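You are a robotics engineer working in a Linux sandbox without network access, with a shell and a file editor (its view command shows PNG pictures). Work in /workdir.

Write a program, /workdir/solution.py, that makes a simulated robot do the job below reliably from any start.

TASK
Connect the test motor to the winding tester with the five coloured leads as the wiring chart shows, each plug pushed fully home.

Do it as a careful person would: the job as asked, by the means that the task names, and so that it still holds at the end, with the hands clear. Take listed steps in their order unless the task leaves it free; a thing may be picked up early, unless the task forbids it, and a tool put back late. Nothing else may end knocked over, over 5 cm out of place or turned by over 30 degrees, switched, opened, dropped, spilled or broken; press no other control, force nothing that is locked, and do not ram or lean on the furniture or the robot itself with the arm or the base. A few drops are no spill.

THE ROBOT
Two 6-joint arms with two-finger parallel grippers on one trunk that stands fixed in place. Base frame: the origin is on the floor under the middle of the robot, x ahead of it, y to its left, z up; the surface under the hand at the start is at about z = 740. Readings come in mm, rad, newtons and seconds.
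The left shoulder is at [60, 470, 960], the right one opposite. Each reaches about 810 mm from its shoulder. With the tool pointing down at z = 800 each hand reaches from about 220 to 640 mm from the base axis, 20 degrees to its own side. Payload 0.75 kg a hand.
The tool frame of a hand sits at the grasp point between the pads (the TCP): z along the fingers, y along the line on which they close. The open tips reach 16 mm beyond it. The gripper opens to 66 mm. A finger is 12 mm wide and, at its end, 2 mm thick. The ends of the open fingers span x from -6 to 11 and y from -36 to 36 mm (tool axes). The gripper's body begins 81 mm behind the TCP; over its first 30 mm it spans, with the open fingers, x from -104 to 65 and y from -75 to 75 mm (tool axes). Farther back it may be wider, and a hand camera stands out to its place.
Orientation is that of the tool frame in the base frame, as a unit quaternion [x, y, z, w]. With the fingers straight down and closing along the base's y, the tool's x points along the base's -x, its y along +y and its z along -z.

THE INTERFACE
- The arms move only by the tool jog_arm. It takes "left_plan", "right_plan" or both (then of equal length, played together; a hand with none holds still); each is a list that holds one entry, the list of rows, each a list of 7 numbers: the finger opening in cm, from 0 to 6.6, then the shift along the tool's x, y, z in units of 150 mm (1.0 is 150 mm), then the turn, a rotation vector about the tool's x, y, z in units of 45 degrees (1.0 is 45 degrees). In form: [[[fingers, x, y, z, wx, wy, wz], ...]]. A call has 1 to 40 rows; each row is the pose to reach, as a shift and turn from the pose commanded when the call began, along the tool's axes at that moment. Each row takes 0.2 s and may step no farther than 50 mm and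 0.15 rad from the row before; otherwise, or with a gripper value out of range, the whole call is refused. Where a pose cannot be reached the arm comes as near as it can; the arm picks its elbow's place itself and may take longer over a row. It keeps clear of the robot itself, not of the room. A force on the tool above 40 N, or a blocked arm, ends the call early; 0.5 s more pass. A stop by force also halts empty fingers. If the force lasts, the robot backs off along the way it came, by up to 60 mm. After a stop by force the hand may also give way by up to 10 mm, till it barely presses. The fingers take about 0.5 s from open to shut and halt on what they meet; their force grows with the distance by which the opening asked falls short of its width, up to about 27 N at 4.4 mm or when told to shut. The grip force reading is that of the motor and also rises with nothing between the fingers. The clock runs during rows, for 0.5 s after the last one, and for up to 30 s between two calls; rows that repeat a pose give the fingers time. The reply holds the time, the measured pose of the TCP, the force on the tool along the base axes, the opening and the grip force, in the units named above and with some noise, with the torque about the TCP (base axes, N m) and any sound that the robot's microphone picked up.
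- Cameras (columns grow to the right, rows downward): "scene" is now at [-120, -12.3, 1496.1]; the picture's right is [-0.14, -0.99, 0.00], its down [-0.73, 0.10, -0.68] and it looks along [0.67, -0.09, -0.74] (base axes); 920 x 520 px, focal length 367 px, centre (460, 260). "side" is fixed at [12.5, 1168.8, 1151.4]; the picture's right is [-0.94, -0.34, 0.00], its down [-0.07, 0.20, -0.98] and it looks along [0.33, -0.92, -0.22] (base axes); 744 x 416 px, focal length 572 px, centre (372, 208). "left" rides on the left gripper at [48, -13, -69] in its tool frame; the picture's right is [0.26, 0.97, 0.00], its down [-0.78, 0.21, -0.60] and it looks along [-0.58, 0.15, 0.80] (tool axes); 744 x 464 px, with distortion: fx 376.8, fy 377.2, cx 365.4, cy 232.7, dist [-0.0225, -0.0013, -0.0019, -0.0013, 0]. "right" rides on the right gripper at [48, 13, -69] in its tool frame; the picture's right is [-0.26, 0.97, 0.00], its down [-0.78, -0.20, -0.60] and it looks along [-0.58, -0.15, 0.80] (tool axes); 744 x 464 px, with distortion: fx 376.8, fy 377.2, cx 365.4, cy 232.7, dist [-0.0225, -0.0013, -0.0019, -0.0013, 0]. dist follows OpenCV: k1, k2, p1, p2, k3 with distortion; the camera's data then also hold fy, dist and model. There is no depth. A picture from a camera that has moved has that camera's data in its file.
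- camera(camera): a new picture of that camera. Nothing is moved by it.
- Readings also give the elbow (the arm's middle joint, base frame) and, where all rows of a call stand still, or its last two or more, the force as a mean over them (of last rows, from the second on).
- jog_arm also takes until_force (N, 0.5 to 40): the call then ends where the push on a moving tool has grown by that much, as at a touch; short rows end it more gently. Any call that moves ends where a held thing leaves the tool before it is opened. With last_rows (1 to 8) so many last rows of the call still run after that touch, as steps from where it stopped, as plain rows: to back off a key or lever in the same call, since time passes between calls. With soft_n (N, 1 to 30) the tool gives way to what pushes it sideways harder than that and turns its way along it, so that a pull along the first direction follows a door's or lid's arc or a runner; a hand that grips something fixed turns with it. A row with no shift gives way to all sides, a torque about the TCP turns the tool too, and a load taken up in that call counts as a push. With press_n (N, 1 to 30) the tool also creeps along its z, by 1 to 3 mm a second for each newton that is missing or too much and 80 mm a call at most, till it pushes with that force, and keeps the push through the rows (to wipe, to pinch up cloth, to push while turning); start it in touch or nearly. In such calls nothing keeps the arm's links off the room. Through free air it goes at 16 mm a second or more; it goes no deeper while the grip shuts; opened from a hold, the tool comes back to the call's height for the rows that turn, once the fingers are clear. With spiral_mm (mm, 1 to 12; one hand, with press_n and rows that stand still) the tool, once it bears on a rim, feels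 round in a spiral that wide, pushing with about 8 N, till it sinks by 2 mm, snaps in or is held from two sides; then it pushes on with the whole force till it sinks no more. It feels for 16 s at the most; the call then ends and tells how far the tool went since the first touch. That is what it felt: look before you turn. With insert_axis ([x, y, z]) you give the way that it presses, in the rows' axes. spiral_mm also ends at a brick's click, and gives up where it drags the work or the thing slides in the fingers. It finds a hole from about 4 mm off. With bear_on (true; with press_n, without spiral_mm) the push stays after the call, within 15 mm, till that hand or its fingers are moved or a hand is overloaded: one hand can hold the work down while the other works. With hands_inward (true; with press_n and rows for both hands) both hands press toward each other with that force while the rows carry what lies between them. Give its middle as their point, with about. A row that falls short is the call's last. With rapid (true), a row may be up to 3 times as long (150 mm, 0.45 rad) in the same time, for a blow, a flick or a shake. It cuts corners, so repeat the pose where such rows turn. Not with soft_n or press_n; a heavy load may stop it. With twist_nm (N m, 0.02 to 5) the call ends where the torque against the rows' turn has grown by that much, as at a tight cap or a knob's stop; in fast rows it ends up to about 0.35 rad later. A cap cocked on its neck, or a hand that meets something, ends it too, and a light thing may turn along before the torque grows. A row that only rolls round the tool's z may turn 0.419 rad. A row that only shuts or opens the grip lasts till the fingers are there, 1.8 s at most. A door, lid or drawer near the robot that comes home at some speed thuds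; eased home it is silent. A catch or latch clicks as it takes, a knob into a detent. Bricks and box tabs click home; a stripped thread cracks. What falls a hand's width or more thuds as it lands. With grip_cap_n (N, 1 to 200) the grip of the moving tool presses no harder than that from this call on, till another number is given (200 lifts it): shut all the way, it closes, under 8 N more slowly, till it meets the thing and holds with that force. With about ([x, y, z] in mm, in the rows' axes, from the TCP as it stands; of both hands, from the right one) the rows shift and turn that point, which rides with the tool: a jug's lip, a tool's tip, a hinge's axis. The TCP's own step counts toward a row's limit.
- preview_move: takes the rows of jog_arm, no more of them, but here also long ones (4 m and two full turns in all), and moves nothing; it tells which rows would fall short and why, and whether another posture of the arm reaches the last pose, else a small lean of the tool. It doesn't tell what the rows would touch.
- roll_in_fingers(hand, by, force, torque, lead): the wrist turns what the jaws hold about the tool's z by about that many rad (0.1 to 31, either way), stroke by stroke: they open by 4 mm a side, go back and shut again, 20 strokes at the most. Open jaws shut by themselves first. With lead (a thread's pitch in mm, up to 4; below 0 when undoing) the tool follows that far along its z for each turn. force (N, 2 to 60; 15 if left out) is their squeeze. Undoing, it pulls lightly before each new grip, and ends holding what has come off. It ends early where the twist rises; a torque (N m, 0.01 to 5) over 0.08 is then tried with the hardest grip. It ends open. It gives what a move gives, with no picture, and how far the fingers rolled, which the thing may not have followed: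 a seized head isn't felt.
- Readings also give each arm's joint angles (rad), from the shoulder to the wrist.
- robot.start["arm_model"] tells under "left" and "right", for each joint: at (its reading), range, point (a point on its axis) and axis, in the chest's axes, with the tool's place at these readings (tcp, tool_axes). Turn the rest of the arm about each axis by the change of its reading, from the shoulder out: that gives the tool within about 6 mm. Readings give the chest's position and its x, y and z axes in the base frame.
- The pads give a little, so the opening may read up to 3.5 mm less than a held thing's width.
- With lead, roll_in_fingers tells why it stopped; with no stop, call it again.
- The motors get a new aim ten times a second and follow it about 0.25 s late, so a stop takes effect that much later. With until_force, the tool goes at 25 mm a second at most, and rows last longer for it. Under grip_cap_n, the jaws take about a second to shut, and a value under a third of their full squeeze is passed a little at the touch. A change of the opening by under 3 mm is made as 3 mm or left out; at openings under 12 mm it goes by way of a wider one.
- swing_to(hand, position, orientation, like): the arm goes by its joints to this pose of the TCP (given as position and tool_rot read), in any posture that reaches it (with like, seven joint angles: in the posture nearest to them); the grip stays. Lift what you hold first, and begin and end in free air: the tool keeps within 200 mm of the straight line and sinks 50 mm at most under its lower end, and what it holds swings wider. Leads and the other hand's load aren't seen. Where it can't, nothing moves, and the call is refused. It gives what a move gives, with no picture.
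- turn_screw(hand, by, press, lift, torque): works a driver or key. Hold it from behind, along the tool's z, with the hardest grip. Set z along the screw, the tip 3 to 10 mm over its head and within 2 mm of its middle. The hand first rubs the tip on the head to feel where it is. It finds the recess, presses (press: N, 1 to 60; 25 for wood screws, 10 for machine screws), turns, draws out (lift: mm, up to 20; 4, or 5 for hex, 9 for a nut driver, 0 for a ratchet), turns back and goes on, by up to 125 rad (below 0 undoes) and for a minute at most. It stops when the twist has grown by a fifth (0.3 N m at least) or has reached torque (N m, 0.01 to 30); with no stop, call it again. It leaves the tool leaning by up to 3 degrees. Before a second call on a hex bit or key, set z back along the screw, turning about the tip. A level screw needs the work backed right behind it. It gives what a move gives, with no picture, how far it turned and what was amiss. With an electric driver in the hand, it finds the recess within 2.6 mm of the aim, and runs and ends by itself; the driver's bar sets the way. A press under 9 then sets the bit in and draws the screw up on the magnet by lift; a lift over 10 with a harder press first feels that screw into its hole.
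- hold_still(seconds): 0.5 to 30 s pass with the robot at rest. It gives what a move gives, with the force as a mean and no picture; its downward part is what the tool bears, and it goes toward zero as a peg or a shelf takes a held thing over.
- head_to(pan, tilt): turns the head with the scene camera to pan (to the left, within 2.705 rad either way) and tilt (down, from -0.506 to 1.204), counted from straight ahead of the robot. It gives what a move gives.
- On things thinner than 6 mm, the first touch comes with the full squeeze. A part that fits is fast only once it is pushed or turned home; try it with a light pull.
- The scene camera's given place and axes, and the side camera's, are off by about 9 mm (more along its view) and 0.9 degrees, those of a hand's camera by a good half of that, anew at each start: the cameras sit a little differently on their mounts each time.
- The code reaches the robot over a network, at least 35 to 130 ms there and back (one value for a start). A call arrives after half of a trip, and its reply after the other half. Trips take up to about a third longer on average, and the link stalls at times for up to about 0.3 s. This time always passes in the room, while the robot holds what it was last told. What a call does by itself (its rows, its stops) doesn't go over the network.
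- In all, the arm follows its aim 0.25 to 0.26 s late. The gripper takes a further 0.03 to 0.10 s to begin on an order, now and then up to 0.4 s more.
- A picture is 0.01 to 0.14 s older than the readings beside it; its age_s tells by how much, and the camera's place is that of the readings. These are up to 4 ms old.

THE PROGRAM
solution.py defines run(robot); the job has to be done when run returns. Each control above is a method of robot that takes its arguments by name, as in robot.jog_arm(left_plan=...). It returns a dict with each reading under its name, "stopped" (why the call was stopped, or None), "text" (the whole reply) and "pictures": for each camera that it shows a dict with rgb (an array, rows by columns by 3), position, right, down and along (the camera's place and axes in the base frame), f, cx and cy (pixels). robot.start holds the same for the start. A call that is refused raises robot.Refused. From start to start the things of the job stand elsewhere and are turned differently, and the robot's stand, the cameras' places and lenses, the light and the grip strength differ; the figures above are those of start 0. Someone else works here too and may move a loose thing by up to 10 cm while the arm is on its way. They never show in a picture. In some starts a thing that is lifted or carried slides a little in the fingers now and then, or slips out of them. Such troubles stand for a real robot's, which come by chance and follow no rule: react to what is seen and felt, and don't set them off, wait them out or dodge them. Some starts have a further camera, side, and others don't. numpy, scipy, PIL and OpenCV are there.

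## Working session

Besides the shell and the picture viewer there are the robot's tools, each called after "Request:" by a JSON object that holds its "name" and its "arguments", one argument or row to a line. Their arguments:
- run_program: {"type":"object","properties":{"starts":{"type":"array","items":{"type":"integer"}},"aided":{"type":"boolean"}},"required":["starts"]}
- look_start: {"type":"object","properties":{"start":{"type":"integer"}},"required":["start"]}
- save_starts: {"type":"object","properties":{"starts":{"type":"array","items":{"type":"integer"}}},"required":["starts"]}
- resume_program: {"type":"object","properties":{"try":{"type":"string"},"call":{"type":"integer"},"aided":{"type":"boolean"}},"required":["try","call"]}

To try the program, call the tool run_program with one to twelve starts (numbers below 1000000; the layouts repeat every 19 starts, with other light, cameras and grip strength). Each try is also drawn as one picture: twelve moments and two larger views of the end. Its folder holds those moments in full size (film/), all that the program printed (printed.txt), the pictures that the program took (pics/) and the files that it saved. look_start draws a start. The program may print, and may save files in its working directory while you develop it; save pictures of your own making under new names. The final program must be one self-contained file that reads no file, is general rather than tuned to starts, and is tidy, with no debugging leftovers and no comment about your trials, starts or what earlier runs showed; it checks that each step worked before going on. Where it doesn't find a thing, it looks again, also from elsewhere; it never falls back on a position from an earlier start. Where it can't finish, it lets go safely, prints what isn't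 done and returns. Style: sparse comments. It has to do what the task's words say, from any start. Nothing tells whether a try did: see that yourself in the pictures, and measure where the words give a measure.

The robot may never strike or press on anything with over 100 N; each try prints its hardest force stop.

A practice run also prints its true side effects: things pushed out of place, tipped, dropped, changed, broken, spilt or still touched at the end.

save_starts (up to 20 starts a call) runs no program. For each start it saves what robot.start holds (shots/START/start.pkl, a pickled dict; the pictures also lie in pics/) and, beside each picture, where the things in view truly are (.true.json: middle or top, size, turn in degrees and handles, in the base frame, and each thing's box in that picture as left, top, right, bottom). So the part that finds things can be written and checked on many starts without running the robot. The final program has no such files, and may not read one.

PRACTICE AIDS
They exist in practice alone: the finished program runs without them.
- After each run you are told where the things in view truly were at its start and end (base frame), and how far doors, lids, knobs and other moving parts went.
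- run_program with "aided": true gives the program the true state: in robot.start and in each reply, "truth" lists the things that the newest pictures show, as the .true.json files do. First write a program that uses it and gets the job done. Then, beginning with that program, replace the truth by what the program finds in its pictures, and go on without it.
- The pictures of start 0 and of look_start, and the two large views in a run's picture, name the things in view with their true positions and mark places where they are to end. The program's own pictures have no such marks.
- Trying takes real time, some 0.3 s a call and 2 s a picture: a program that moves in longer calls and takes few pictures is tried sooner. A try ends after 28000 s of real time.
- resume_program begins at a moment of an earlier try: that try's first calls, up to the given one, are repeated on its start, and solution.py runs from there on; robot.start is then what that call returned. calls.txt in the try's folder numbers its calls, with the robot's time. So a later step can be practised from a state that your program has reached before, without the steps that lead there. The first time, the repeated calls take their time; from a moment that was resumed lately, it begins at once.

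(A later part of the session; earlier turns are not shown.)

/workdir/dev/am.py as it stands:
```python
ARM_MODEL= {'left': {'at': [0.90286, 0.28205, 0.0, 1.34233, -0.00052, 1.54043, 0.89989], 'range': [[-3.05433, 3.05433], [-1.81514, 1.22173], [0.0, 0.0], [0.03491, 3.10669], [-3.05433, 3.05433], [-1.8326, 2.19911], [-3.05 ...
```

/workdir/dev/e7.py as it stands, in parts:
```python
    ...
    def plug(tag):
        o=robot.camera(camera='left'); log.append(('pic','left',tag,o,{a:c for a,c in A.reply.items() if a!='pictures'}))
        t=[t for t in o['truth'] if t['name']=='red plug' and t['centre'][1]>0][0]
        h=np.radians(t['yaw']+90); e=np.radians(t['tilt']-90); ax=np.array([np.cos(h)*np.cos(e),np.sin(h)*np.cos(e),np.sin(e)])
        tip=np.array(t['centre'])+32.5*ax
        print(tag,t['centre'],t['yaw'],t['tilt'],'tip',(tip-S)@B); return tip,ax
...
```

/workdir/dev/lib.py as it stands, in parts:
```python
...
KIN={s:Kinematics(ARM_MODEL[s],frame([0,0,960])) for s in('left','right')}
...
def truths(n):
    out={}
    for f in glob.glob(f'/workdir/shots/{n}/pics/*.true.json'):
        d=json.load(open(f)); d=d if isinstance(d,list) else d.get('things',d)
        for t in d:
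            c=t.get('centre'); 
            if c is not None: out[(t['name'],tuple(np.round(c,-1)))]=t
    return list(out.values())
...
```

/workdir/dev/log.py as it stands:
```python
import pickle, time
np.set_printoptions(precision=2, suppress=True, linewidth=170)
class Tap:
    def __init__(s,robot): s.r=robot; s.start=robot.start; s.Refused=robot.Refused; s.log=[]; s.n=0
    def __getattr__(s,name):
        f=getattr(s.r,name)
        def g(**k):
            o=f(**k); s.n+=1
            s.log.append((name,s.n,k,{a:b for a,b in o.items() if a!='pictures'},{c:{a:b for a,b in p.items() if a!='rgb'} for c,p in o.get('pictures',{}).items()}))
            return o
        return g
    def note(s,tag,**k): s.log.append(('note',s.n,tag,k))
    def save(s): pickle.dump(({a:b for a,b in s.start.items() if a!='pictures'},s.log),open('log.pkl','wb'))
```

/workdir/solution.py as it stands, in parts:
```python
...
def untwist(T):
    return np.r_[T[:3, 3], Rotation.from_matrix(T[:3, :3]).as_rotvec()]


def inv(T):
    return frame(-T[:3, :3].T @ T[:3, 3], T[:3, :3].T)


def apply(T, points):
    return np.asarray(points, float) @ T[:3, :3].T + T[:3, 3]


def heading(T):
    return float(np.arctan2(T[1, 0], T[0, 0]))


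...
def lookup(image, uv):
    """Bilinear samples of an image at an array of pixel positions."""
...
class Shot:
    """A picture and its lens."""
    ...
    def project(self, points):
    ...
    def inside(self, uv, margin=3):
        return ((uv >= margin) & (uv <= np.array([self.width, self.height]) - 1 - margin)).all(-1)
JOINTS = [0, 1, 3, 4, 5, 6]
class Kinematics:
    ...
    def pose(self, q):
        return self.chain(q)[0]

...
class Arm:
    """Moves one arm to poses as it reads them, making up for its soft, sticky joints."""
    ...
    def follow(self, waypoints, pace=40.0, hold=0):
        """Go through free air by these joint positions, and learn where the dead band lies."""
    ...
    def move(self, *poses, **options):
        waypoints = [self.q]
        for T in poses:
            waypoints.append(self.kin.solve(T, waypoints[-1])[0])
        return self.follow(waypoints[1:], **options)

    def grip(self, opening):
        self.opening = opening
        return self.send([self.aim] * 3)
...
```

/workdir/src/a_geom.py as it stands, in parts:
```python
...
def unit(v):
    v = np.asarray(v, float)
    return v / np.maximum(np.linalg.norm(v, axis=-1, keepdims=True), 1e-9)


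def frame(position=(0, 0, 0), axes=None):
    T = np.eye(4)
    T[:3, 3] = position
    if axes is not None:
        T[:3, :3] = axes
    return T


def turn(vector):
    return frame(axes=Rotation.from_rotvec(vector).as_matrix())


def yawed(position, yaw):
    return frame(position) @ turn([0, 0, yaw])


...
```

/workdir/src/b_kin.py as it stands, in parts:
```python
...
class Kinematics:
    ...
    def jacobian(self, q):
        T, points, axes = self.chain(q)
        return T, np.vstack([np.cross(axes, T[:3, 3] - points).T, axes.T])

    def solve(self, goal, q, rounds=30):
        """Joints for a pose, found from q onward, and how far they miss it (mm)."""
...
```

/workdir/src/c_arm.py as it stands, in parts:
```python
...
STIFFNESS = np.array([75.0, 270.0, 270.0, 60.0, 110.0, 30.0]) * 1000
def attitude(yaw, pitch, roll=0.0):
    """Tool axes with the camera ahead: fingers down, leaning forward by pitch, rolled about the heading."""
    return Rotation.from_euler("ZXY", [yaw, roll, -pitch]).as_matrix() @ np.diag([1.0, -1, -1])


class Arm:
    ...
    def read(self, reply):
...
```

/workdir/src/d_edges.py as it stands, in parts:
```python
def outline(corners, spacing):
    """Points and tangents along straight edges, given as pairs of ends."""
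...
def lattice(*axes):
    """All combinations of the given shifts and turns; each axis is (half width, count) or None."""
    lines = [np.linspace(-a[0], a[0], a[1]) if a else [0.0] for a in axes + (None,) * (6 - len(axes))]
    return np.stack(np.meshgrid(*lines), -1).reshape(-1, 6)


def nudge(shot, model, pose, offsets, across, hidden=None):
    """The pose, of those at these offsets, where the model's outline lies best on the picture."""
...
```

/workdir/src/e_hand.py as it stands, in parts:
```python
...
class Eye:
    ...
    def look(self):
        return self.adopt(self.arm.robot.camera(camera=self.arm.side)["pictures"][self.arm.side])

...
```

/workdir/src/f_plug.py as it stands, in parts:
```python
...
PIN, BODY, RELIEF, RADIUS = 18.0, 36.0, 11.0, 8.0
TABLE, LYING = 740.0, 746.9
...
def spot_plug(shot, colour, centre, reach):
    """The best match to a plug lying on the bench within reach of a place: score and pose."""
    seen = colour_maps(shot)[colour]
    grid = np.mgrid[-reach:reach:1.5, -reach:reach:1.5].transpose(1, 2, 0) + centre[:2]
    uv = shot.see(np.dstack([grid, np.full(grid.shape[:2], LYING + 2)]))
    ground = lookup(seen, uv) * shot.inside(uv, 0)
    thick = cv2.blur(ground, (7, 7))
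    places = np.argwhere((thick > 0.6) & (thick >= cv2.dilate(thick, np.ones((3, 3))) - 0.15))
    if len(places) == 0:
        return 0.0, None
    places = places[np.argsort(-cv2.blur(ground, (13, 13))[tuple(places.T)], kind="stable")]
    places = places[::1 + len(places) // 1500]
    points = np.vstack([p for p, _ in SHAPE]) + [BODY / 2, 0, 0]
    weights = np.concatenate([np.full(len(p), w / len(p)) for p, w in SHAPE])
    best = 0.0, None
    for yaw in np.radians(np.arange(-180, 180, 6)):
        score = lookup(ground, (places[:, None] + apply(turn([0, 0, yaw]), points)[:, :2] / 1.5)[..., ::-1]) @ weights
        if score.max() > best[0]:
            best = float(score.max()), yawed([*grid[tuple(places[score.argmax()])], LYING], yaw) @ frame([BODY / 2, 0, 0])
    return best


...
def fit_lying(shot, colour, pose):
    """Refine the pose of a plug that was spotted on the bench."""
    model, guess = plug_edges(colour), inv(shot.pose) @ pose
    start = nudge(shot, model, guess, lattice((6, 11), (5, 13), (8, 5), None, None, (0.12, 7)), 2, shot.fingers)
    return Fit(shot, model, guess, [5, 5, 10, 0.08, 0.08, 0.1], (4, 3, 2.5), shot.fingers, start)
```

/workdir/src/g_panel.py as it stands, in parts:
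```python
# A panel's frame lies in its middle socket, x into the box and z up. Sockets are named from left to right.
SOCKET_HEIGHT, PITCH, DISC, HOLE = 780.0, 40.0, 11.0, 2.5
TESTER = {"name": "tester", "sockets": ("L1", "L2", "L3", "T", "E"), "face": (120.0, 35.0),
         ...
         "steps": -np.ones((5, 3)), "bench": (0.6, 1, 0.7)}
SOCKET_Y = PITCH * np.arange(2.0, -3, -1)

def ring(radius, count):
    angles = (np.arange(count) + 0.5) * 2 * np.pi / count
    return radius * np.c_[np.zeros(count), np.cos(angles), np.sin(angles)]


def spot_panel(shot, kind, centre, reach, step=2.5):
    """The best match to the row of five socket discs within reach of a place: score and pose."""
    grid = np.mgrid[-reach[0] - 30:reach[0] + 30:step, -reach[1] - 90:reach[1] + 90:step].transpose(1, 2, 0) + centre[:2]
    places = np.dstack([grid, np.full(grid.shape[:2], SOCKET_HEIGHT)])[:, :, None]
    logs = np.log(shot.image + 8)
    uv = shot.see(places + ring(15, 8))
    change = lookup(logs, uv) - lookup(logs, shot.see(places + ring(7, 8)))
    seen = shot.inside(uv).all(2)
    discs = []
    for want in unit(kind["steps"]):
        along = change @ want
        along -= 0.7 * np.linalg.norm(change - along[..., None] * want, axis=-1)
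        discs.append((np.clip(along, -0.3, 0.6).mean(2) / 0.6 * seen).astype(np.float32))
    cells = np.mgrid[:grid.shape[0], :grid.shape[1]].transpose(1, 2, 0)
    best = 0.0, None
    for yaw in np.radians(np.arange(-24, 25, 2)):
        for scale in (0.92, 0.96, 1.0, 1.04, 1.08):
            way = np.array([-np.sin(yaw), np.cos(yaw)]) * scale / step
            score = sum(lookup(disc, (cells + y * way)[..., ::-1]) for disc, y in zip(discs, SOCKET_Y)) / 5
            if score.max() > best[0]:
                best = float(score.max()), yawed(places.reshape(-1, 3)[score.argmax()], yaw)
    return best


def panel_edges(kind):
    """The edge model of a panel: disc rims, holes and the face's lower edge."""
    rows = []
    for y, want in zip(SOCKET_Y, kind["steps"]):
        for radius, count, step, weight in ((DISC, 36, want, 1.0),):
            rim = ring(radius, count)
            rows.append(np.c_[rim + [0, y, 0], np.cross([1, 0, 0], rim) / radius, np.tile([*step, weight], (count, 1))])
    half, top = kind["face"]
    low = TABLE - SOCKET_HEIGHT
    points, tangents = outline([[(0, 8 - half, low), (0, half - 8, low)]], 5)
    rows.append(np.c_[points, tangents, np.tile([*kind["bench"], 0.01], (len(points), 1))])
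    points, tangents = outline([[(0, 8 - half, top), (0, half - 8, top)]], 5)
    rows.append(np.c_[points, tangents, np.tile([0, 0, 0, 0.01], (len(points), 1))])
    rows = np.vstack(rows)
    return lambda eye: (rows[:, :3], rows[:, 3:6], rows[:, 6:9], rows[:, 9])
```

```bash
cd /workdir && cat dev/t5.py dev/e7.py dev/e6.py; ls runs/008_start0 runs/008_start0/pics runs/010_start1/pics; cat dev/t3.py
```

```text
from lib import *
def old_shots(run,side,cal=None):
    e=Eye(FakeArm(side))
    if cal is not None: e.mount,e.share=cal,1
    for c,tag,p,r,truth in pics(run):
        if c!=side: continue
        e.arm.pose=frame(r[c+'_position'],Rot.from_quat(r[c+'_tool_rot']).as_matrix()); e.arm.gap=r[c+'_finger_gap']
        yield tag,e,e.adopt(p),truth
def rectify(sh,pose,s=4,w=130,z0=-48,z1=48):
    Y,Z=np.meshgrid(np.arange(w,-w,-1/s),np.arange(z1,z0,-1/s))
    im=lookup(sh.image,sh.project(apply(pose,np.dstack([0*Y,Y,Z]))))
    im=np.ascontiguousarray((255*(im[...,::-1]/255)**0.7).astype(np.uint8))
    for y in range(-w,w+1,10): cv2.line(im,((w-y)*s,0),((w-y)*s,14 if y%50==0 else 6),(0,0,255))
    for z in range(-40,41,10): cv2.line(im,(0,(z1-z)*s),(14 if z==0 else 6,(z1-z)*s),(0,0,255))
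    for z in (-40,35): 
        for x in range(0,2*w*s,40): cv2.line(im,(x,(z1-z)*s),(x+6,(z1-z)*s),(0,0,255))
    return im
if __name__=='__main__':
  ims=[]
  for side,kind,S in(('left',TESTER,yawed([541.5,142.1,780],np.radians(6))),('right',MOTOR,yawed([546.3,-179.2,780],np.radians(-5)))):
    for k,(tag,e,sh,truth) in enumerate(old_shots('002_start0',side)):
        if k>6: break
        m=panel_edges(kind); g=inv(sh.pose)@S
        s0=nudge(sh,m,g,lattice((12,5),(15,21),(15,21),(0.06,5)),4,sh.fingers)
        s0=nudge(sh,m,s0,lattice((4,5),(2,5),(2,5),(0.03,5),None,(0.06,5)),2.5,sh.fingers)
        f=Fit(sh,m,g,[12,12,12,.07,.07,.07],(6,4,3,3),sh.fingers,s0); d=untwist(inv(g)@f.pose)
        P=f.points; rim=np.abs(P[:,2])<12
        print(side,k,'%.2f'%f.share,d[:3].round(1),np.degrees(d[3:]).round(1),np.sqrt(np.diag(f.spread))*[1,1,1,57,57,57],'rim',np.median(f.miss[rim]).round(2),np.std(f.miss[rim&f.good]).round(2),'low',np.median(f.miss[P[:,2]<-30]).round(1),'top',np.median(f.miss[P[:,2]>30]).round(1))
        if k in(0,3,6): ims.append(rectify(sh,f.pose,3))
  montage(ims,2,'../view/a.png')
  cal=[e.mount for _,e,_,_ in old_shots('002_start0','left')][-1]; pickle.dump(cal,open('cal0.pkl','wb'))
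def run(robot):
    robot.start['arm_model']=ARM_MODEL
    r0=robot.start if 'left_position' in robot.start else robot.hold_still(seconds=0.5)
    A=Arm(robot,'left',r0); A.opening=0; log=[]
    def plug(tag):
        o=robot.camera(camera='left'); log.append(('pic','left',tag,o,{a:c for a,c in A.reply.items() if a!='pictures'}))
        t=[t for t in o['truth'] if t['name']=='red plug' and t['centre'][1]>0][0]
        h=np.radians(t['yaw']+90); e=np.radians(t['tilt']-90); ax=np.array([np.cos(h)*np.cos(e),np.sin(h)*np.cos(e),np.sin(e)])
        tip=np.array(t['centre'])+32.5*ax
        print(tag,t['centre'],t['yaw'],t['tilt'],'tip',(tip-S)@B); return tip,ax
    B=rz(np.radians(6)); a=B[:,0]; S=np.array([533.1,221.7,780])
    def show(tag):
        print('  ',tag,(apply(A.pose,pt)-S)@B,'F',A.force@B,A.gap,'lag',(A.lag*1e3).round(0),[l for l in A.reply['text'].split('\n') if not l.startswith(('left','right','chest','head'))])
    try:
        A.move(frame(A.pose[:3,3]+[-10,5,-8],rz(np.radians(5))@A.pose[:3,:3]))
        pts=[]
        for k in range(5):
            tip,ax=plug('cal'); pts.append(apply(inv(A.pose),tip)); A.move(frame([2.3,-.7,-.4])@A.pose)
        pt=np.mean(pts,0); R=B@ry(np.radians(2.2))@B.T@A.pose[:3,:3]; R=rz(np.radians(-.8))@R
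        def at(x,y,z): return frame(S+B@[x,y,z]-R@pt,R)
        A.move(at(-14,0,0)); show('pre')
        A.move(at(-7,0,0)); show('pre')
        A.move(at(-3,0,0)); show('pre')
        plug('pre')
        here=A.kin.pose(A.q+A.lag)
        A.send([here]*4,free=False,press_n=15,spiral_mm=4,insert_axis=(here[:3,:3].T@a).tolist()); show('spiral'); plug('spiral')
        for f in (20,30):
            here=A.kin.pose(A.q+A.lag)
            A.send([here]*10,free=False,press_n=f,insert_axis=(here[:3,:3].T@a).tolist()); show('press'); plug('press')
        robot.camera(camera='side'); robot.camera(camera='scene')
    finally:
        pickle.dump(log,open('log.pkl','wb'))
def run(robot):
    robot.start['arm_model']=ARM_MODEL
    r0=robot.start if 'left_position' in robot.start else robot.hold_still(seconds=0.5)
    A=Arm(robot,'left',r0); A.opening=0; log=[]
    def plug(tag):
        o=robot.camera(camera='left'); log.append(('pic','left',tag,o,{a:c for a,c in A.reply.items() if a!='pictures'}))
        t=[t for t in o['truth'] if t['name']=='red plug' and t['centre'][1]>0][0]
        h=np.radians(t['yaw']+90); e=np.radians(t['tilt']-90); ax=np.array([np.cos(h)*np.cos(e),np.sin(h)*np.cos(e),np.sin(e)])
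        tip=np.array(t['centre'])+32.5*ax
        print(tag,t['centre'],t['yaw'],t['tilt'],'tip',(tip-S)@B); return tip,ax
    B=rz(np.radians(6)); a=B[:,0]; S=np.array([533.1,221.7,780])
    def show(tag):
        print('  ',tag,(apply(A.pose,pt)-S)@B,'F',A.force@B,A.gap,'lag',(A.lag*1e3).round(0),[l for l in A.reply['text'].split('\n') if not l.startswith(('left','right','chest','head','clock'))])
    try:
        A.move(frame(A.pose[:3,3]+[-10,5,-8],rz(np.radians(5))@A.pose[:3,:3]))
        pts=[]
        for k in range(5):
            tip,ax=plug('cal'); pts.append(apply(inv(A.pose),tip)); A.move(frame([2.3,-.7,-.4])@A.pose)
        pt=np.mean(pts,0); R=B@ry(np.radians(2.2))@B.T@A.pose[:3,:3]; R=rz(np.radians(-.8))@R
        def at(x,y,z): return frame(S+B@[x,y,z]-R@pt,R)
        A.move(at(-14,0,0)); show('pre')
        A.move(at(-7,0,0)); show('pre')
        A.settle(at(-3,0,0),pt,0.5,8); show('pre')
        plug('pre')
        F=0; x=-3; dy=dz=0
        for k in range(26):
            x0=x; x=max(x,((apply(A.pose,pt)-S)@B)[0])
            if k and x-x0<0.5: F+=1.5
            q=A.kin.solve(at(x+1.2,dy,dz),A.q)[0]; T,J=A.kin.jacobian(q)
            way=np.linalg.solve(J,np.r_[a,0,0,0])
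            tau=J.T@np.r_[a*F,np.cross(R@pt,a*F)]
            A.send([A.kin.pose(q+DEAD_BAND*np.tanh(way/np.abs(way).max()*8)+tau/STIFFNESS)]*3,free=False); show(f'push {F:.1f} {dy:.1f} {dz:.1f}')
            tip,ax=plug('push'); ax=ax@B; e=(apply(A.pose,pt)-S)@B
            if x>2: dy+=0.7*ax[1]*35; dz+=0.7*ax[2]*35
            if F>25 or (F>7 and x<2): break
    finally:
        pickle.dump(log,open('log.pkl','wb'))
runs/008_start0:
calls.txt
film
film.png
log.pkl
pics
printed.txt
solution.py

runs/008_start0/pics:
051_left.json
051_left.png
053_left.json
053_left.png
055_left.json
055_left.png
057_left.json
057_left.png
059_left.json
059_left.png
065_left.json
065_left.png
068_left.json
068_left.png
070_left.json
070_left.png
072_left.json
072_left.png
074_side.json
074_side.png
075_scene.json
075_scene.png

runs/010_start1/pics:
000_left.json
000_left.png
000_right.json
000_right.png
000_scene.json
000_scene.png
000_side.json
000_side.png
003_scene.json
003_scene.png
004_left.json
004_left.png
006_left.json
006_left.png
008_left.json
008_left.png
010_left.json
010_left.png
014_left.json
014_left.png
016_left.json
016_left.png
020_right.json
020_right.png
022_right.json
022_right.png
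024_right.json
024_right.png
026_right.json
026_right.png
029_right.json
029_right.png
032_right.json
032_right.png
034_right.json
034_right.png
from lib import *
import time
def tp(t,s):
    h=np.radians(t['yaw'])+s*np.pi/2; return yawed(t['centre'],h)@frame([32.5-PIN,0,0])
ims=[]; res={}; out=[]
for run in runs_of('009','010'):
    for p,e,sh in hand_shots(run):
        if p['tag'] not in('hover','low'): continue
        s=e.arm.sign; t=p['plug']; c=t['name'].split()[0]
        sc,X=spot_plug(sh,c,np.array(t['centre']),60)
        if X is None or sc<0.6: print(run,p['tag'],c,'miss',sc); continue
        f=fit_lying(sh,c,X)
        W=sh.pose@f.pose; d=untwist(inv(tp(t,s))@W)
        out.append((run,p['cam'],p['tag'],c,sc,f.share,d,np.sqrt(np.diag(f.spread)),p['q'],f.pose,e.mount,tp(t,s)))
        if p['tag']=='low':
            P=f.points; mm=f.miss*f.pose[2,3]/377; ok=np.abs(f.miss)<2.5
            for name,m in (('tip',P[:,0]>PIN-1),('pin',(P[:,0]>1)&(P[:,0]<PIN-1)),('front',np.abs(P[:,0])<0.1),('rear',np.abs(P[:,0]+BODY)<0.1),('side',(P[:,0]<-1)&(P[:,0]>-BODY+1)&(np.abs(P[:,1])>6)),('relief',P[:,0]<-BODY-1)):
                if (m&ok).any(): res.setdefault((name,c),[]).append(np.median(mm[m&ok]))
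        if (p['tag']=='low' and len(ims)<10) or f.share<0.5: ims.append(zoom(sh,sh.project(apply(f.pose,[-15,0,0])),90,200,3,f)); 
for k,v in sorted(res.items()): print(k,np.round([np.mean(v),np.std(v)],2),len(v))
for o in []: print(o[0],o[1][0],o[2],o[3],'%.2f %.2f'%o[4:6],o[6][:3].round(1),np.degrees(o[6][3:]).round(1),o[7][:3].round(2),np.degrees(o[7][3:]).round(1))
print(np.percentile([o[5] for o in out],[0,5,25,50]))
pickle.dump(out,open('plugfits.pkl','wb'))
montage(ims[:14],7,'../view/a.png')
```

View /workdir/start0/pics/000_scene.png

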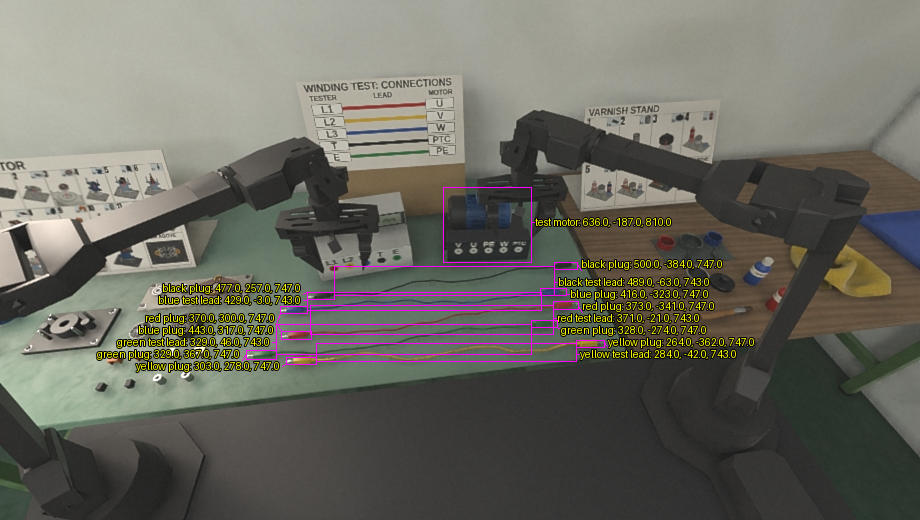

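```bash
cd /workdir && python - <<'E'
import re
s=open('src/g_panel.py').read()
a=s.index('SOCKET_HEIGHT, PITCH'); b=s.index('SOCKET_Y =')
s=s[:a]+'''SOCKET_HEIGHT, PITCH, HOLE = 780.0, 40.0, 2.5
TESTER = {"name": "tester", "sockets": ("L1", "L2", "L3", "T", "E"), "disc": 10.55, "face": (118.9, -40.3, 33.85),
          "steps": np.array([(0.2, 1, 1), (0, 0.15, 1), (1, 0.7, 0.2), (1, 1, 1), (1, 0.35, 0.8)]), "bench": (-1, -0.3, -0.7)}
MOTOR = {"name": "motor", "sockets": ("V", "U", "PE", "W", "PTC"), "disc": 10.7, "face": (108.4, -40.0, 33.6),
         "steps": -np.ones((5, 3)), "bench": (0.6, 1, 0.7)}
'''+s[b:]
a=s.index('def panel_edges')
s=s[:a]+'''def panel_edges(kind):
    """The edge model of a panel: the rims of its discs and the outline of its face."""
    rows = []
    for y, want in zip(SOCKET_Y, kind["steps"]):
        rim = ring(kind["disc"], 40)
        rows.append(np.c_[rim + [0, y, 0], unit(np.cross([1, 0, 0], rim)), np.tile([*want, 1.0], (len(rim), 1))])
    half, low, top = kind["face"]
    for ends, want, weight in (([(0, 8 - half, low), (0, half - 8, low)], kind["bench"], 0.4),
                               ([(0, half - 8, top), (0, 8 - half, top)], (0, 0, 0), 0.1)):
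        points, tangents = outline([ends], 4)
        rows.append(np.c_[points, tangents, np.tile([*want, weight], (len(points), 1))])
    rows = np.vstack(rows)
    return lambda eye: (rows[:, :3], rows[:, 3:6], rows[:, 6:9], rows[:, 9])
'''
open('src/g_panel.py','w').write(s)
E
cd dev && cat k5.py && python t5.py && python - <<'E'
from lib import *
print(ARM_MODEL['left'])
print(np.degrees(KIN['left'].limits))
E
```

```text
from lib import *
for run,h in (('005_start9','left'),):
    L=pickle.load(open(f'../runs/{run}/log.pkl','rb')); st=L[-1][1]
    kin=Kinematics(st['arm_model'][h],frame([0,0,960]))
    Q=[e for e in L if e[0]=='q']
    qc=np.array([e[1][h] for e in Q]); qm=np.array([np.array(e[2][h+'_joint angles'])[JOINTS] for e in Q])
    T=[frame(e[2][h+'_position'],Rot.from_quat(e[2][h+'_tool_rot']).as_matrix()) for e in Q]
    qp=np.array([kin.solve(t,q)[0] for t,q in zip(T,qm)])
    print(qm[0])
    for k in list(range(9,60)):
        e=T[k][:3,3]-kin.pose(qc[k])[:3,3]
        print(k,((qc[k]-qc[k-1])*1e3)[0].round(),((qp[k]-qp[k-1])*1e3).round(1),'tcp err',e.round(1),'dt',round(Q[k][2]['clock']-Q[k-1][2]['clock'],2))
left 0 0.94 [ 3.8 -8.6  8.8] [-0.4 -2.3 -0.2] [0.35 0.09 0.25 0.26 0.31 0.33] rim -0.04 0.08 low -0.0 top -0.2
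left 1 0.98 [ 1.1 -8.8  7.2] [-0.5 -2.3 -0.3] [0.26 0.08 0.11 0.16 0.42 0.39] rim 0.01 0.06 low -0.1 top -0.2
left 2 0.99 [ 0.8 -7.7  6.8] [-0.4 -2.1 -0.4] [0.24 0.07 0.09 0.15 0.39 0.35] rim 0.04 0.08 low -0.1 top -0.1
left 3 1.00 [-1.  -7.6  5. ] [-0.4 -1.4 -0.5] [0.3  0.07 0.13 0.16 0.45 0.38] rim 0.03 0.06 low -0.1 top -0.2
left 4 0.94 [-0.8 -9.   6.3] [-0.5 -2.  -0.6] [0.37 0.08 0.13 0.18 0.48 0.41] rim 0.04 0.09 low -0.1 top -0.0
left 5 0.97 [ 2.8 -4.9  5.9] [ 0.2 -2.1  0.1] [0.19 0.07 0.11 0.16 0.28 0.29] rim 0.03 0.05 low -0.1 top -0.0
left 6 0.93 [ 5.3 -5.1  7.7] [ 0.1 -2.6  0.2] [0.27 0.09 0.21 0.24 0.31 0.31] rim -0.04 0.08 low 0.0 top -0.2
right 0 0.94 [15.2  5.7 -5.6] [-1.9  0.3  2.6] [0.33 0.09 0.22 0.23 0.35 0.32] rim 0.03 0.14 low -0.1 top 0.1
right 1 0.89 [20.5  5.6 -9. ] [-1.9  0.9  2.7] [0.3  0.08 0.11 0.15 0.5  0.41] rim -0.05 0.11 low 0.1 top -0.1
right 2 0.89 [20.7  4.3 -9.1] [-1.9  0.6  2.5] [0.22 0.07 0.08 0.14 0.45 0.33] rim -0.08 0.11 low 0.2 top 0.0
right 3 0.90 [21.1  8.8 -8.2] [-1.9  0.   2.4] [0.27 0.07 0.09 0.1  0.47 0.3 ] rim -0.09 0.09 low 0.2 top 0.1
right 4 0.97 [ 17.5  10.2 -10.9] [-1.9  1.   2.8] [0.24 0.08 0.09 0.1  0.52 0.27] rim -0.06 0.11 low 0.2 top -0.6
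right 5 0.97 [3.9 3.6 2. ] [-1.5  0.4  3. ] [0.2  0.07 0.11 0.16 0.33 0.28] rim -0.07 0.08 low 0.1 top 0.9
right 6 1.00 [4.2 4.6 2.5] [-1.4  0.3  3.2] [0.28 0.09 0.2  0.23 0.35 0.31] rim 0.04 0.09 low -0.1 top 0.2
{'at': [0.90286, 0.28205, 0.0, 1.34233, -0.00052, 1.54043, 0.89989], 'range': [[-3.05433, 3.05433], [-1.81514, 1.22173], [0.0, 0.0], [0.03491, 3.10669], [-3.05433, 3.05433], [-1.8326, 2.19911], [-3.05433, 3.05433]], 'point': [[60.0, 470.0, -48.0], [60.0, 470.0, 0.0], [60.0, 470.0, 0.0], [147.2, 359.5, 271.6], [270.8, 202.7, 260.8], [332.7, 124.3, 255.5], [331.2, 126.3, 150.8]], 'axis': [[0.0, 0.0, -1.0], [0.7851, 0.6194, 0.0], [0.0, 0.0, 0.0], [0.7851, 0.6194, 0.0], [-0.6185, 0.784, 0.0536], [0.7851, 0.6193, 0.0005], [0.0141, -0.0186, 0.9997]], 'slides': [False, False, False, False, False, False, False], 'tcp': [330.0, 128.1, 55.8], 'tool_axes': [[-0.9999, 0.0021, 0.0133], [0.0023, 0.9998, 0.0186], [-0.0133, 0.0186, -0.9997]]}
[[-175.  175.]
 [-104.   70.]
 [   2.  178.]
 [-175.  175.]
 [-105.  126.]
 [-175.  175.]]
```

```bash
cd /workdir/dev && cat > k6.py <<'E'
from lib import *
rad=np.radians
LEAN=rad(32); GRASP=frame([-21,0,9.2],attitude(0,LEAN))
for n in range(19):
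    T=truths(n)
    print(n,[(t['name'],np.round(t['centre']).tolist(),round(t['yaw'])) for t in T if t['name'] in('winding tester','test motor')])
kin=KIN['left']
for (x,y,yaw) in ((540,60,0),(540,220,0),(540,340,0),(560,-60,15),(560,-60,-15),(510,-60,-15),(510,-60,15)):
    print(x,y,yaw)
    for roll in range(-50,31,10):
        G=yawed([x,y,780],rad(yaw))@turn([rad(roll),0,0])@GRASP
        q,m=kin.solve(G,np.array([.6,.3,1.3,-.5,1.0,-1.8]),60)
        J=kin.jacobian(q)[1]; C=J@np.diag(1/STIFFNESS)@J.T
        V=frame([-70,0,60])@yawed([x,y,780],rad(yaw))@turn([rad(roll),0,0])@turn([0,-rad(18),0])@GRASP
        q2,m2=kin.solve(V,q,60)
        print('   ',roll,np.degrees(q).round(),round(m,1),'comp',(C[:3,0]*10).round(1),np.degrees(C[3:,0]*10).round(2),'view',np.degrees(q2).round(),round(m2,1))
E
python k6.py
```

```text
0 [('test motor', [636.0, -187.0, 810.0], -95)]
1 [('test motor', [628.0, -156.0, 810.0], -104)]
2 [('winding tester', [637.0, 184.0, 802.0], -85)]
3 [('test motor', [595.0, -103.0, 810.0], -89)]
4 [('test motor', [599.0, -152.0, 810.0], -85)]
5 [('winding tester', [630.0, 145.0, 802.0], -79)]
6 [('test motor', [642.0, -159.0, 810.0], -84)]
7 [('test motor', [608.0, -203.0, 810.0], -95)]
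8 [('test motor', [600.0, -27.0, 810.0], -88)]
9 [('test motor', [631.0, -120.0, 810.0], -87)]
10 [('test motor', [645.0, -191.0, 810.0], -94)]
11 [('test motor', [611.0, -247.0, 810.0], -96)]
12 [('winding tester', [613.0, 101.0, 802.0], -80)]
13 [('test motor', [635.0, -61.0, 810.0], -95)]
14 [('winding tester', [637.0, 56.0, 802.0], -99)]
15 [('test motor', [608.0, -149.0, 810.0], -87)]
16 [('winding tester', [621.0, 10.0, 802.0], -84)]
17 [('test motor', [599.0, -172.0, 810.0], -89)]
18 [('winding tester', [603.0, 176.0, 802.0], -95)]
540 60 0
    -50 [ 38.  46.  95. -33. -20. -89.] 0.0 comp [25.6 22.3  6.8] [-0.8  -0.46  3.51] view [  53.   35.  111.   34.  -35. -143.] 0.0
    -40 [ 40.  44.  92. -39.  -7. -87.] 0.0 comp [25.1 22.2  6.5] [-0.61 -0.55  3.25] view [  54.   34.  108.   51.  -30. -166.] 0.0
    -30 [  42.   44.   87.  -23.    6. -107.] 0.0 comp [25.2 21.4  6.9] [-0.66 -0.82  2.91] view [  56.   34.  104. -108.   28.  -13.] 0.0
    -20 [  45.   46.   81.  -30.   20. -104.] 0.0 comp [25.4 21.8  6.5] [-0.42 -0.93  2.71] view [ 57.  35. 100. -89.  32. -38.] 0.0
    -10 [  47.   48.   74.  -32.   33. -107.] 0.0 comp [26.1 22.3  6.5] [-0.25 -1.1   2.56] view [ 59.  37.  95. -76.  38. -58.] 0.0
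    0 [  49.   52.   65.  -34.   46. -110.] 0.0 comp [26.8 22.8  6.6] [-0.11 -1.27  2.48] view [ 60.  39.  89. -68.  46. -72.] 0.0
    10 [  51.   58.   54.  -36.   59. -115.] 0.0 comp [27.5 23.3  6.6] [-0.02 -1.41  2.47] view [ 62.  42.  83. -63.  54. -84.] 0.0
    20 [  53.   66.   38.  -39.   73. -122.] 0.0 comp [27.8 23.8  6.5] [ 0.01 -1.49  2.54] view [ 63.  46.  76. -61.  63. -94.] 0.0
    30 [  55.   70.    2.  -45.  106. -149.] 167.2 comp [23.7 22.9  2.5] [ 0.05 -1.13  2.74] view [  65.   70.    2.  -82.  115. -175.] 245.9
540 220 0
    -50 [ 18.  38. 114. -51. -36. -88.] 0.0 comp [15.2 13.8  7.5] [-0.74 -0.91  2.71] view [  33.   25.  136.   -0.  -47. -123.] 0.0
    -40 [ 21.  35. 113. -52. -24. -89.] 0.0 comp [14.5 13.1  7.4] [-0.7  -0.91  2.43] view [  35.   22.  135.   10.  -37. -137.] 0.0
    -30 [ 24.  33. 111. -57. -11. -87.] 0.0 comp [13.8 12.7  7.1] [-0.58 -0.9   2.16] view [  38.   21.  132.   26.  -31. -157.] 0.0
    -20 [  28.   33.  108.    9.    2. -155.] 0.0 comp [15.6 11.6  8.5] [-0.77 -1.68  1.95] view [  41.   20.  129.   47.  -28. -175.] 26.2
    -10 [  32.   33.  105.  -43.   13. -106.] 0.0 comp [13.5 11.5  7. ] [-0.53 -1.07  1.52] view [  44.   21.  126. -111.   29.  -28.] 0.0
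    0 [  35.   35.  100.  -47.   25. -105.] 0.0 comp [13.6 11.7  6.7] [-0.36 -1.11  1.32] view [ 47.  22. 122. -96.  34. -49.] 0.0
    10 [  39.   38.   95.  -49.   36. -107.] 0.0 comp [14.  11.9  6.6] [-0.24 -1.17  1.16] view [ 49.  25. 118. -86.  41. -64.] 0.0
    20 [  41.   42.   89.  -51.   47. -109.] 0.0 comp [14.4 12.1  6.6] [-0.15 -1.23  1.03] view [ 52.  27. 114. -80.  48. -75.] 0.0
    30 [  44.   46.   83.  -53.   58. -113.] 0.0 comp [14.7 12.2  6.5] [-0.1  -1.27  0.94] view [ 53.  31. 110. -77.  56. -84.] 0.0
540 340 0
    -50 [  -1.   36.  118.  110.   44. -175.] 316.0 comp [10.8  8.8  7.1] [-0.4  -1.16  1.99] view [   7.   22.  145.  151.   54. -175.] 421.5
    -40 [   2.   33.  119.  109.   33. -175.] 318.5 comp [10.4  8.   7.3] [-0.42 -1.16  1.76] view [  11.   18.  145.  158.   44. -175.] 453.5
    -30 [   7.   30.  119.  107.   22. -175.] 316.8 comp [9.8 7.2 7.3] [-0.4  -1.15  1.51] view [  21.   13.  142.  175.   27. -175.] 506.1
    -20 [  11.   28.  118.  101.   11. -175.] 298.8 comp [9.4 6.9 7.1] [-0.27 -1.15  1.3 ] view [  20.   14.  143.    7.  -29. -158.] 0.0
    -10 [  16.   27.  117.   -2.    2. -159.] 0.0 comp [11.3  5.2  8.7] [-0.55 -1.93  0.94] view [  25.   13.  141.   29.  -27. -175.] 27.9
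    0 [  20.   28.  114.  -57.   13. -107.] 0.0 comp [9.  4.8 7.1] [-0.41 -1.22  0.6 ] view [  29.   14.  139. -129.   29.  -28.] 0.0
    10 [  25.   30.  112.  -62.   24. -104.] 0.0 comp [9.  4.8 6.8] [-0.27 -1.2   0.4 ] view [  33.   16.  136. -113.   34.  -47.] 0.0
    20 [  28.   33.  108.  -64.   34. -104.] 0.0 comp [9.2 4.7 6.7] [-0.19 -1.2   0.21] view [  37.   18.  134. -102.   40.  -61.] 0.0
    30 [  32.   36.  104.  -66.   45. -106.] 0.0 comp [9.4 4.6 6.5] [-0.13 -1.2   0.05] view [ 40.  21. 131. -96.  48. -71.] 0.0
560 -60 15
    -50 [ 52.  62.  59. -77.  14. -29.] 0.0 comp [39.9 33.5  5.4] [-0.06 -0.65  4.4 ] view [ 64.  55.  68. -89.  41. -11.] 0.0
    -40 [ 52.  64.  50. -42.  25. -68.] 0.0 comp [39.4 32.6  5.5] [-0.03 -0.75  3.86] view [ 64.  56.  61. -75.  45. -32.] 0.0
    -30 [ 53.  70.  34. -30.  42. -86.] 2.1 comp [40.5 33.   6. ] [ 0.03 -1.12  3.75] view [ 65.  59.  52. -63.  51. -51.] 0.0
    -20 [  54.   70.    2.  -25.   70. -102.] 172.3 comp [40.  34.8  2.8] [ 0.36 -1.19  4.24] view [  65.   70.    2.  -47.   99. -113.] 159.2
    -10 [  55.   70.    5.  -26.   73. -104.] 114.8 comp [39.5 33.5  3.5] [ 0.31 -1.29  4.12] view [  65.   70.    2.  -48.   87. -101.] 133.6
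    0 [  56.   70.    2.  -28.   83. -109.] 137.1 comp [37.1 31.1  3.4] [ 0.26 -1.33  4.  ] view [  66.   70.    2.  -48.   86. -101.] 38.8
    10 [  57.   70.    2.  -30.   91. -113.] 153.8 comp [34.8 28.7  3.4] [ 0.19 -1.37  3.8 ] view [  66.   70.    2.  -49.   92. -107.] 102.7
    20 [  58.   70.    2.  -32.   98. -116.] 172.2 comp [32.4 26.3  3.3] [ 0.12 -1.38  3.6 ] view [  66.   70.    2.  -50.   98. -114.] 124.3
    30 [  58.   70.    2.  -34.  105. -119.] 193.9 comp [30.2 24.   3. ] [ 0.05 -1.37  3.39] view [  67.   70.    2.  -52.  104. -120.] 142.7
560 -60 -15
    -50 [  41.   62.   59.   77.   21. -175.] 101.1 comp [40.9 32.7  6.5] [-0.35 -0.9   4.83] view [  54.   46.   85.   18.  -18. -137.] 0.0
    -40 [  43.   62.   55.   41.   20. -173.] 0.0 comp [40.7 31.7  7.6] [-0.61 -1.29  4.41] view [  55.   46.   82.   51.  -13. -175.] 7.2
    -30 [  46.   63.   48.   12.   27. -149.] 0.0 comp [39.9 31.3  7.2] [-0.53 -1.31  3.9 ] view [ 57.  46.  79. -88.  16. -44.] 0.0
    -20 [  48.   66.   38.   -4.   38. -139.] 0.0 comp [40.  32.   6.6] [-0.24 -1.36  3.72] view [ 58.  48.  74. -68.  23. -71.] 0.0
    -10 [  50.   70.   22.  -14.   53. -137.] 61.0 comp [41.  34.3  5.3] [ 0.11 -1.4   3.91] view [ 60.  50.  68. -60.  33. -87.] 0.0
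    0 [  53.   70.    8.  -20.   66. -139.] 66.1 comp [40.5 34.9  3.6] [ 0.31 -1.32  4.14] view [  62.   70.    2.  -39.  118. -167.] 246.8
    10 [  55.   70.    8.  -27.   72. -140.] 112.5 comp [38.9 33.2  3.8] [ 0.28 -1.31  4.02] view [  63.   70.    2.  -44.  111. -168.] 207.4
    20 [  57.   70.    3.  -33.   80. -142.] 131.5 comp [36.9 31.6  3.4] [ 0.27 -1.23  3.95] view [  65.   70.    2.  -48.  103. -166.] 169.8
    30 [  59.   70.    2.  -40.   85. -145.] 153.5 comp [34.8 29.9  3.2] [ 0.22 -1.15  3.8 ] view [  66.   70.    2.  -53.   95. -161.] 150.4
510 -60 -15
    -50 [  45.   55.   73.  102.   18. -175.] 186.3 comp [40.1 29.1  5.4] [-0.24 -0.53  4.75] view [  59.   43.   94.   26.  -24. -142.] 0.0
    -40 [  47.   54.   70.   56.   12. -175.] 41.5 comp [41.  28.3  7. ] [-0.56 -1.18  4.6 ] view [  60.   42.   91.   51.  -19. -174.] 0.0
    -30 [  50.   55.   65.    9.   18. -144.] 0.0 comp [39.5 27.1  7. ] [-0.69 -1.12  3.86] view [ 62.  42.  87. -98.  20. -31.] 0.0
    -20 [  52.   57.   58.  -10.   29. -130.] 0.0 comp [39.3 27.7  6.2] [-0.36 -1.12  3.61] view [ 63.  43.  82. -77.  26. -58.] 0.0
    -10 [  54.   61.   48.  -20.   42. -127.] 0.0 comp [40.1 28.5  5.9] [-0.11 -1.26  3.56] view [ 65.  46.  76. -66.  34. -76.] 0.0
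    0 [  57.   68.   33.  -25.   57. -129.] 0.0 comp [40.9 29.3  6. ] [ 0.04 -1.44  3.63] view [ 67.  49.  70. -61.  44. -89.] 0.0
    10 [  59.   70.    2.  -29.   83. -140.] 154.5 comp [39.7 30.7  3.3] [ 0.25 -1.34  4.17] view [  68.   70.    2.  -51.  119. -174.] 241.0
    20 [  61.   70.   25.  -36.   74. -133.] 171.0 comp [38.3 27.6  5.5] [ 0.11 -1.44  3.56] view [  69.   57.   54.  -58.   62. -109.] 0.0
    30 [  62.   70.    8.  -41.   86. -140.] 131.3 comp [37.4 28.3  3.8] [ 0.16 -1.25  3.85] view [  71.   70.    2.  -59.  108. -174.] 186.2
510 -60 15
    -50 [ 56.  56.  71. -99.  17.  -3.] 0.0 comp [40.4 29.8  5.7] [-0.26 -0.82  4.54] view [ 69.  51.  75. -90.  45.  -5.] 0.0
    -40 [ 57.  57.  64. -59.  23. -48.] 0.0 comp [39.5 29.4  4.9] [ 0.03 -0.68  4.05] view [ 69.  52.  69. -77.  48. -25.] 0.0
    -30 [ 57.  61.  53. -40.  36. -72.] 0.0 comp [40.1 29.1  5.4] [ 0.02 -0.94  3.72] view [ 69.  54.  62. -66.  53. -44.] 0.0
    -20 [ 58.  68.  35. -32.  53. -87.] 0.0 comp [41.4 29.6  5.9] [ 0.07 -1.29  3.69] view [ 70.  58.  52. -58.  61. -60.] 0.0
    -10 [  59.   70.    2.  -29.   78. -102.] 164.8 comp [41.5 31.9  3.2] [ 0.29 -1.29  4.3 ] view [  70.   70.    2.  -51.  104. -114.] 150.2
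    0 [  60.   70.    8.  -29.   83. -104.] 110.9 comp [39.8 29.5  4. ] [ 0.2  -1.43  4.03] view [  70.   70.    2.  -50.   94. -102.] 133.2
    10 [  61.   70.    2.  -31.   93. -109.] 134.7 comp [37.  27.4  3.4] [ 0.16 -1.41  3.94] view [  70.   70.    2.  -50.   96. -105.] 62.6
    20 [  61.   70.    2.  -32.  101. -113.] 154.9 comp [34.4 25.   3.2] [ 0.09 -1.4   3.74] view [  70.   70.    2.  -51.  102. -111.] 105.8
    30 [  62.   70.    2.  -34.  108. -116.] 176.4 comp [32.  22.8  2.9] [ 0.02 -1.38  3.52] view [  70.   70.    2.  -52.  108. -118.] 127.9
```

```bash
cd /workdir && python - <<'E'
s=open('src/f_plug.py').read()
s=s.replace("np.full(grid.shape[:2], LYING + 2)","np.full(grid.shape[:2], centre[2] + 2)").replace("yawed([*grid[tuple(places[score.argmax()])], LYING], yaw)","yawed([*grid[tuple(places[score.argmax()])], centre[2]], yaw)")
open('src/f_plug.py','w').write(s)
s=open('src/g_panel.py').read()
a=s.index('def spot_panel'); b=s.index('def panel_edges')
s=s[:a]+'''def spot_panel(shot, kind, guess, reach, step):
    """The best match to the row of five socket discs within reach (x, y, yaw) of a guess: score and pose."""
    grid = np.mgrid[-reach[0] - 90 * reach[2]:reach[0] + 90 * reach[2]:step, -reach[1] - 90:reach[1] + 90:step]
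    places = np.dstack([*grid, np.zeros(grid.shape[1:])])[:, :, None]
    logs = np.log(shot.image + 8)
    view = inv(shot.pose) @ guess
    uv = shot.project(apply(view, places + ring(14.5, 8)))
    change = lookup(logs, uv) - lookup(logs, shot.project(apply(view, places + ring(7, 8))))
    seen = shot.inside(uv).all(2)
    discs = []
    for want in unit(kind["steps"]):
        along = change @ want
        along -= 0.7 * np.linalg.norm(change - along[..., None] * want, axis=-1)
        discs.append((np.clip(along, -0.3, 0.6).mean(2) / 0.6 * seen).astype(np.float32))
    cells = np.mgrid[:places.shape[0], :places.shape[1]].transpose(1, 2, 0).astype(np.float32)
    best, eye = (0.0, None), inv(view)[:3, 3]
    for yaw in np.arange(-reach[2], reach[2], step / 85):
        for scale in (0.92, 0.96, 1.0, 1.04, 1.08):
            way = np.array([-np.sin(yaw), np.cos(yaw)]) * scale / step
            score = sum(lookup(disc, (cells + y * way)[..., ::-1]) for disc, y in zip(discs, SOCKET_Y)) / 5
            if score.max() > best[0]:
                place = places.reshape(-1, 3)[score.argmax()]
                best = float(score.max()), guess @ yawed(place + (eye - place) * (1 - 1 / scale) * (eye[2] < 400), yaw)
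    return best


'''+s[b:]
open('src/g_panel.py','w').write(s)
E
cat > dev/e9.py <<'E'
rad=np.radians
LEAN=rad(32); GRASP=frame([-21,0,9.2],attitude(0,LEAN))
def level(T): return yawed(T[:3,3],heading(T))
def up(z): return frame([0,0,z])
def run(robot):
    robot=Tap(robot)
    try:
        arms=[Arm(robot,s) for s in('left','right')]; eyes=[Eye(a) for a in arms]
        def pic(E,tag,**k):
            A=E.arm; sh=E.look(); robot.note(tag,side=A.side,q=A.q,aim=A.aim,pose=A.pose,gap=A.gap,sag=A.sag.copy(),mount=E.mount,**k); return sh
        for A in arms:
            s=A.sign; T=frame([370,s*270,1070],attitude(s*rad(90),rad(32)))
            q,m=A.kin.solve(T,np.array([.5,0,1.3,0,1.5,-1.2]),60); like=np.zeros(7); like[JOINTS]=q
            o=robot.swing_to(hand=A.side,position=T[:3,3].tolist(),orientation=Rotation.from_matrix(T[:3,:3]).as_quat().tolist(),like=like.tolist())
            A.read(o); A.aim=q
        scene=Shot(robot.camera(camera='scene')['pictures']['scene']); robot.note('scene')
        for E,kind,colour,k in zip(eyes,(TESTER,MOTOR),('black','red'),(3,1)):
            A=E.arm; s=A.sign
            sc,panel=spot_panel(scene,kind,frame([540,s*140,780]),(90,200,.42),3); print('panel',sc,panel[:3,3],np.degrees(heading(panel)))
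            sh=pic(E,'survey'); sc,plug=spot_plug(sh,colour,np.array([380,s*330,LYING]),220); print('survey',sc,plug[:3,3])
            A.move(up(100)@plug@frame([-22,0,0])@GRASP)
            sh=pic(E,'hover'); sc,X=spot_plug(sh,colour,apply(plug,[-18,0,0]),100); f=fit_lying(sh,colour,X); plug=level(sh.pose@f.pose); print('hover',sc,f.share,plug[:3,3])
            A.opening=32; A.move(up(30)@plug@GRASP)
            sh=pic(E,'low'); sc,X=spot_plug(sh,colour,apply(plug,[-18,0,0]),40); f=fit_lying(sh,colour,X); plug=level(sh.pose@f.pose); print('low',sc,f.share,plug[:3,3])
            A.move(up(6)@plug@GRASP); print('F',A.force,untwist(inv(plug@GRASP)@A.pose)); 
            A.move(up(0)@plug@GRASP); print('F',A.force,untwist(inv(plug@GRASP)@A.pose)); pic(E,'down')
            A.grip(0); print('gap',A.gap,A.force); pic(E,'gripped')
            A.move(up(30)@plug@GRASP,up(140)@plug@GRASP); pic(E,'lifted')
            def goal(roll,x,z): return panel@frame([0,SOCKET_Y[k],0])@turn([roll,0,0])@frame([x-PIN,0,z])@GRASP
            best=[]
            for roll in s*rad(np.arange(-50,31,5)):
                q,m=A.kin.solve(goal(roll,PIN,0),np.array([.6,.3,1.3,-.5,1.0,-1.8]),60); q2,m2=A.kin.solve(goal(roll,-35,120),q,60); d=np.degrees(q)
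                best.append((m+m2+(roll/.7)**2+max(0,30-d[4])/8+max(0,d[1]-58)/4+max(0,-d[5]-155)/5,roll,q2))
            cost,roll,q=min(best,key=lambda b:b[0]); print('roll',np.degrees(roll),cost,np.degrees(q))
            A.follow([q]); sh=pic(E,'view',panel=panel)
            sc,panel=spot_panel(sh,kind,panel,(45,45,.12),1.0); print('view',sc,panel[:3,3],np.degrees(heading(panel)))
            m=panel_edges(kind)
            def track(sh,panel):
                g=inv(sh.pose)@panel
                s0=nudge(sh,m,g,lattice((5,11),(6,7),(8,5),(0.04,3),None,(0.03,5)),3,sh.fingers)
                f=Fit(sh,m,g,[6,6,8,.05,.05,.05],(5,4,3,3),sh.fingers,s0); d=untwist(inv(g)@f.pose)
                print(' track %.2f %d'%(f.share,f.count),d[:3],np.degrees(d[3:]),np.sqrt(np.diag(f.spread))*[1,1,1,57,57,57]); return sh.pose@f.pose
            panel=track(sh,panel)
            for x,z in ((-20,50),(-10,0),(-4,0)):
                A.move(goal(roll,x,z)); sh=pic(E,'near',panel=panel,roll=roll,k=k,colour=colour); panel=track(sh,panel)
            print(robot.n,A.reply['clock'])
            if s>0: A.move(goal(roll,-40,0),up(120)@goal(roll,-40,0)@frame([0,80,0])); keep=A
    finally: robot.save()
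E
cat src/[a-g]_*.py dev/log.py dev/e9.py > solution.py
```

```text
(no output)
```

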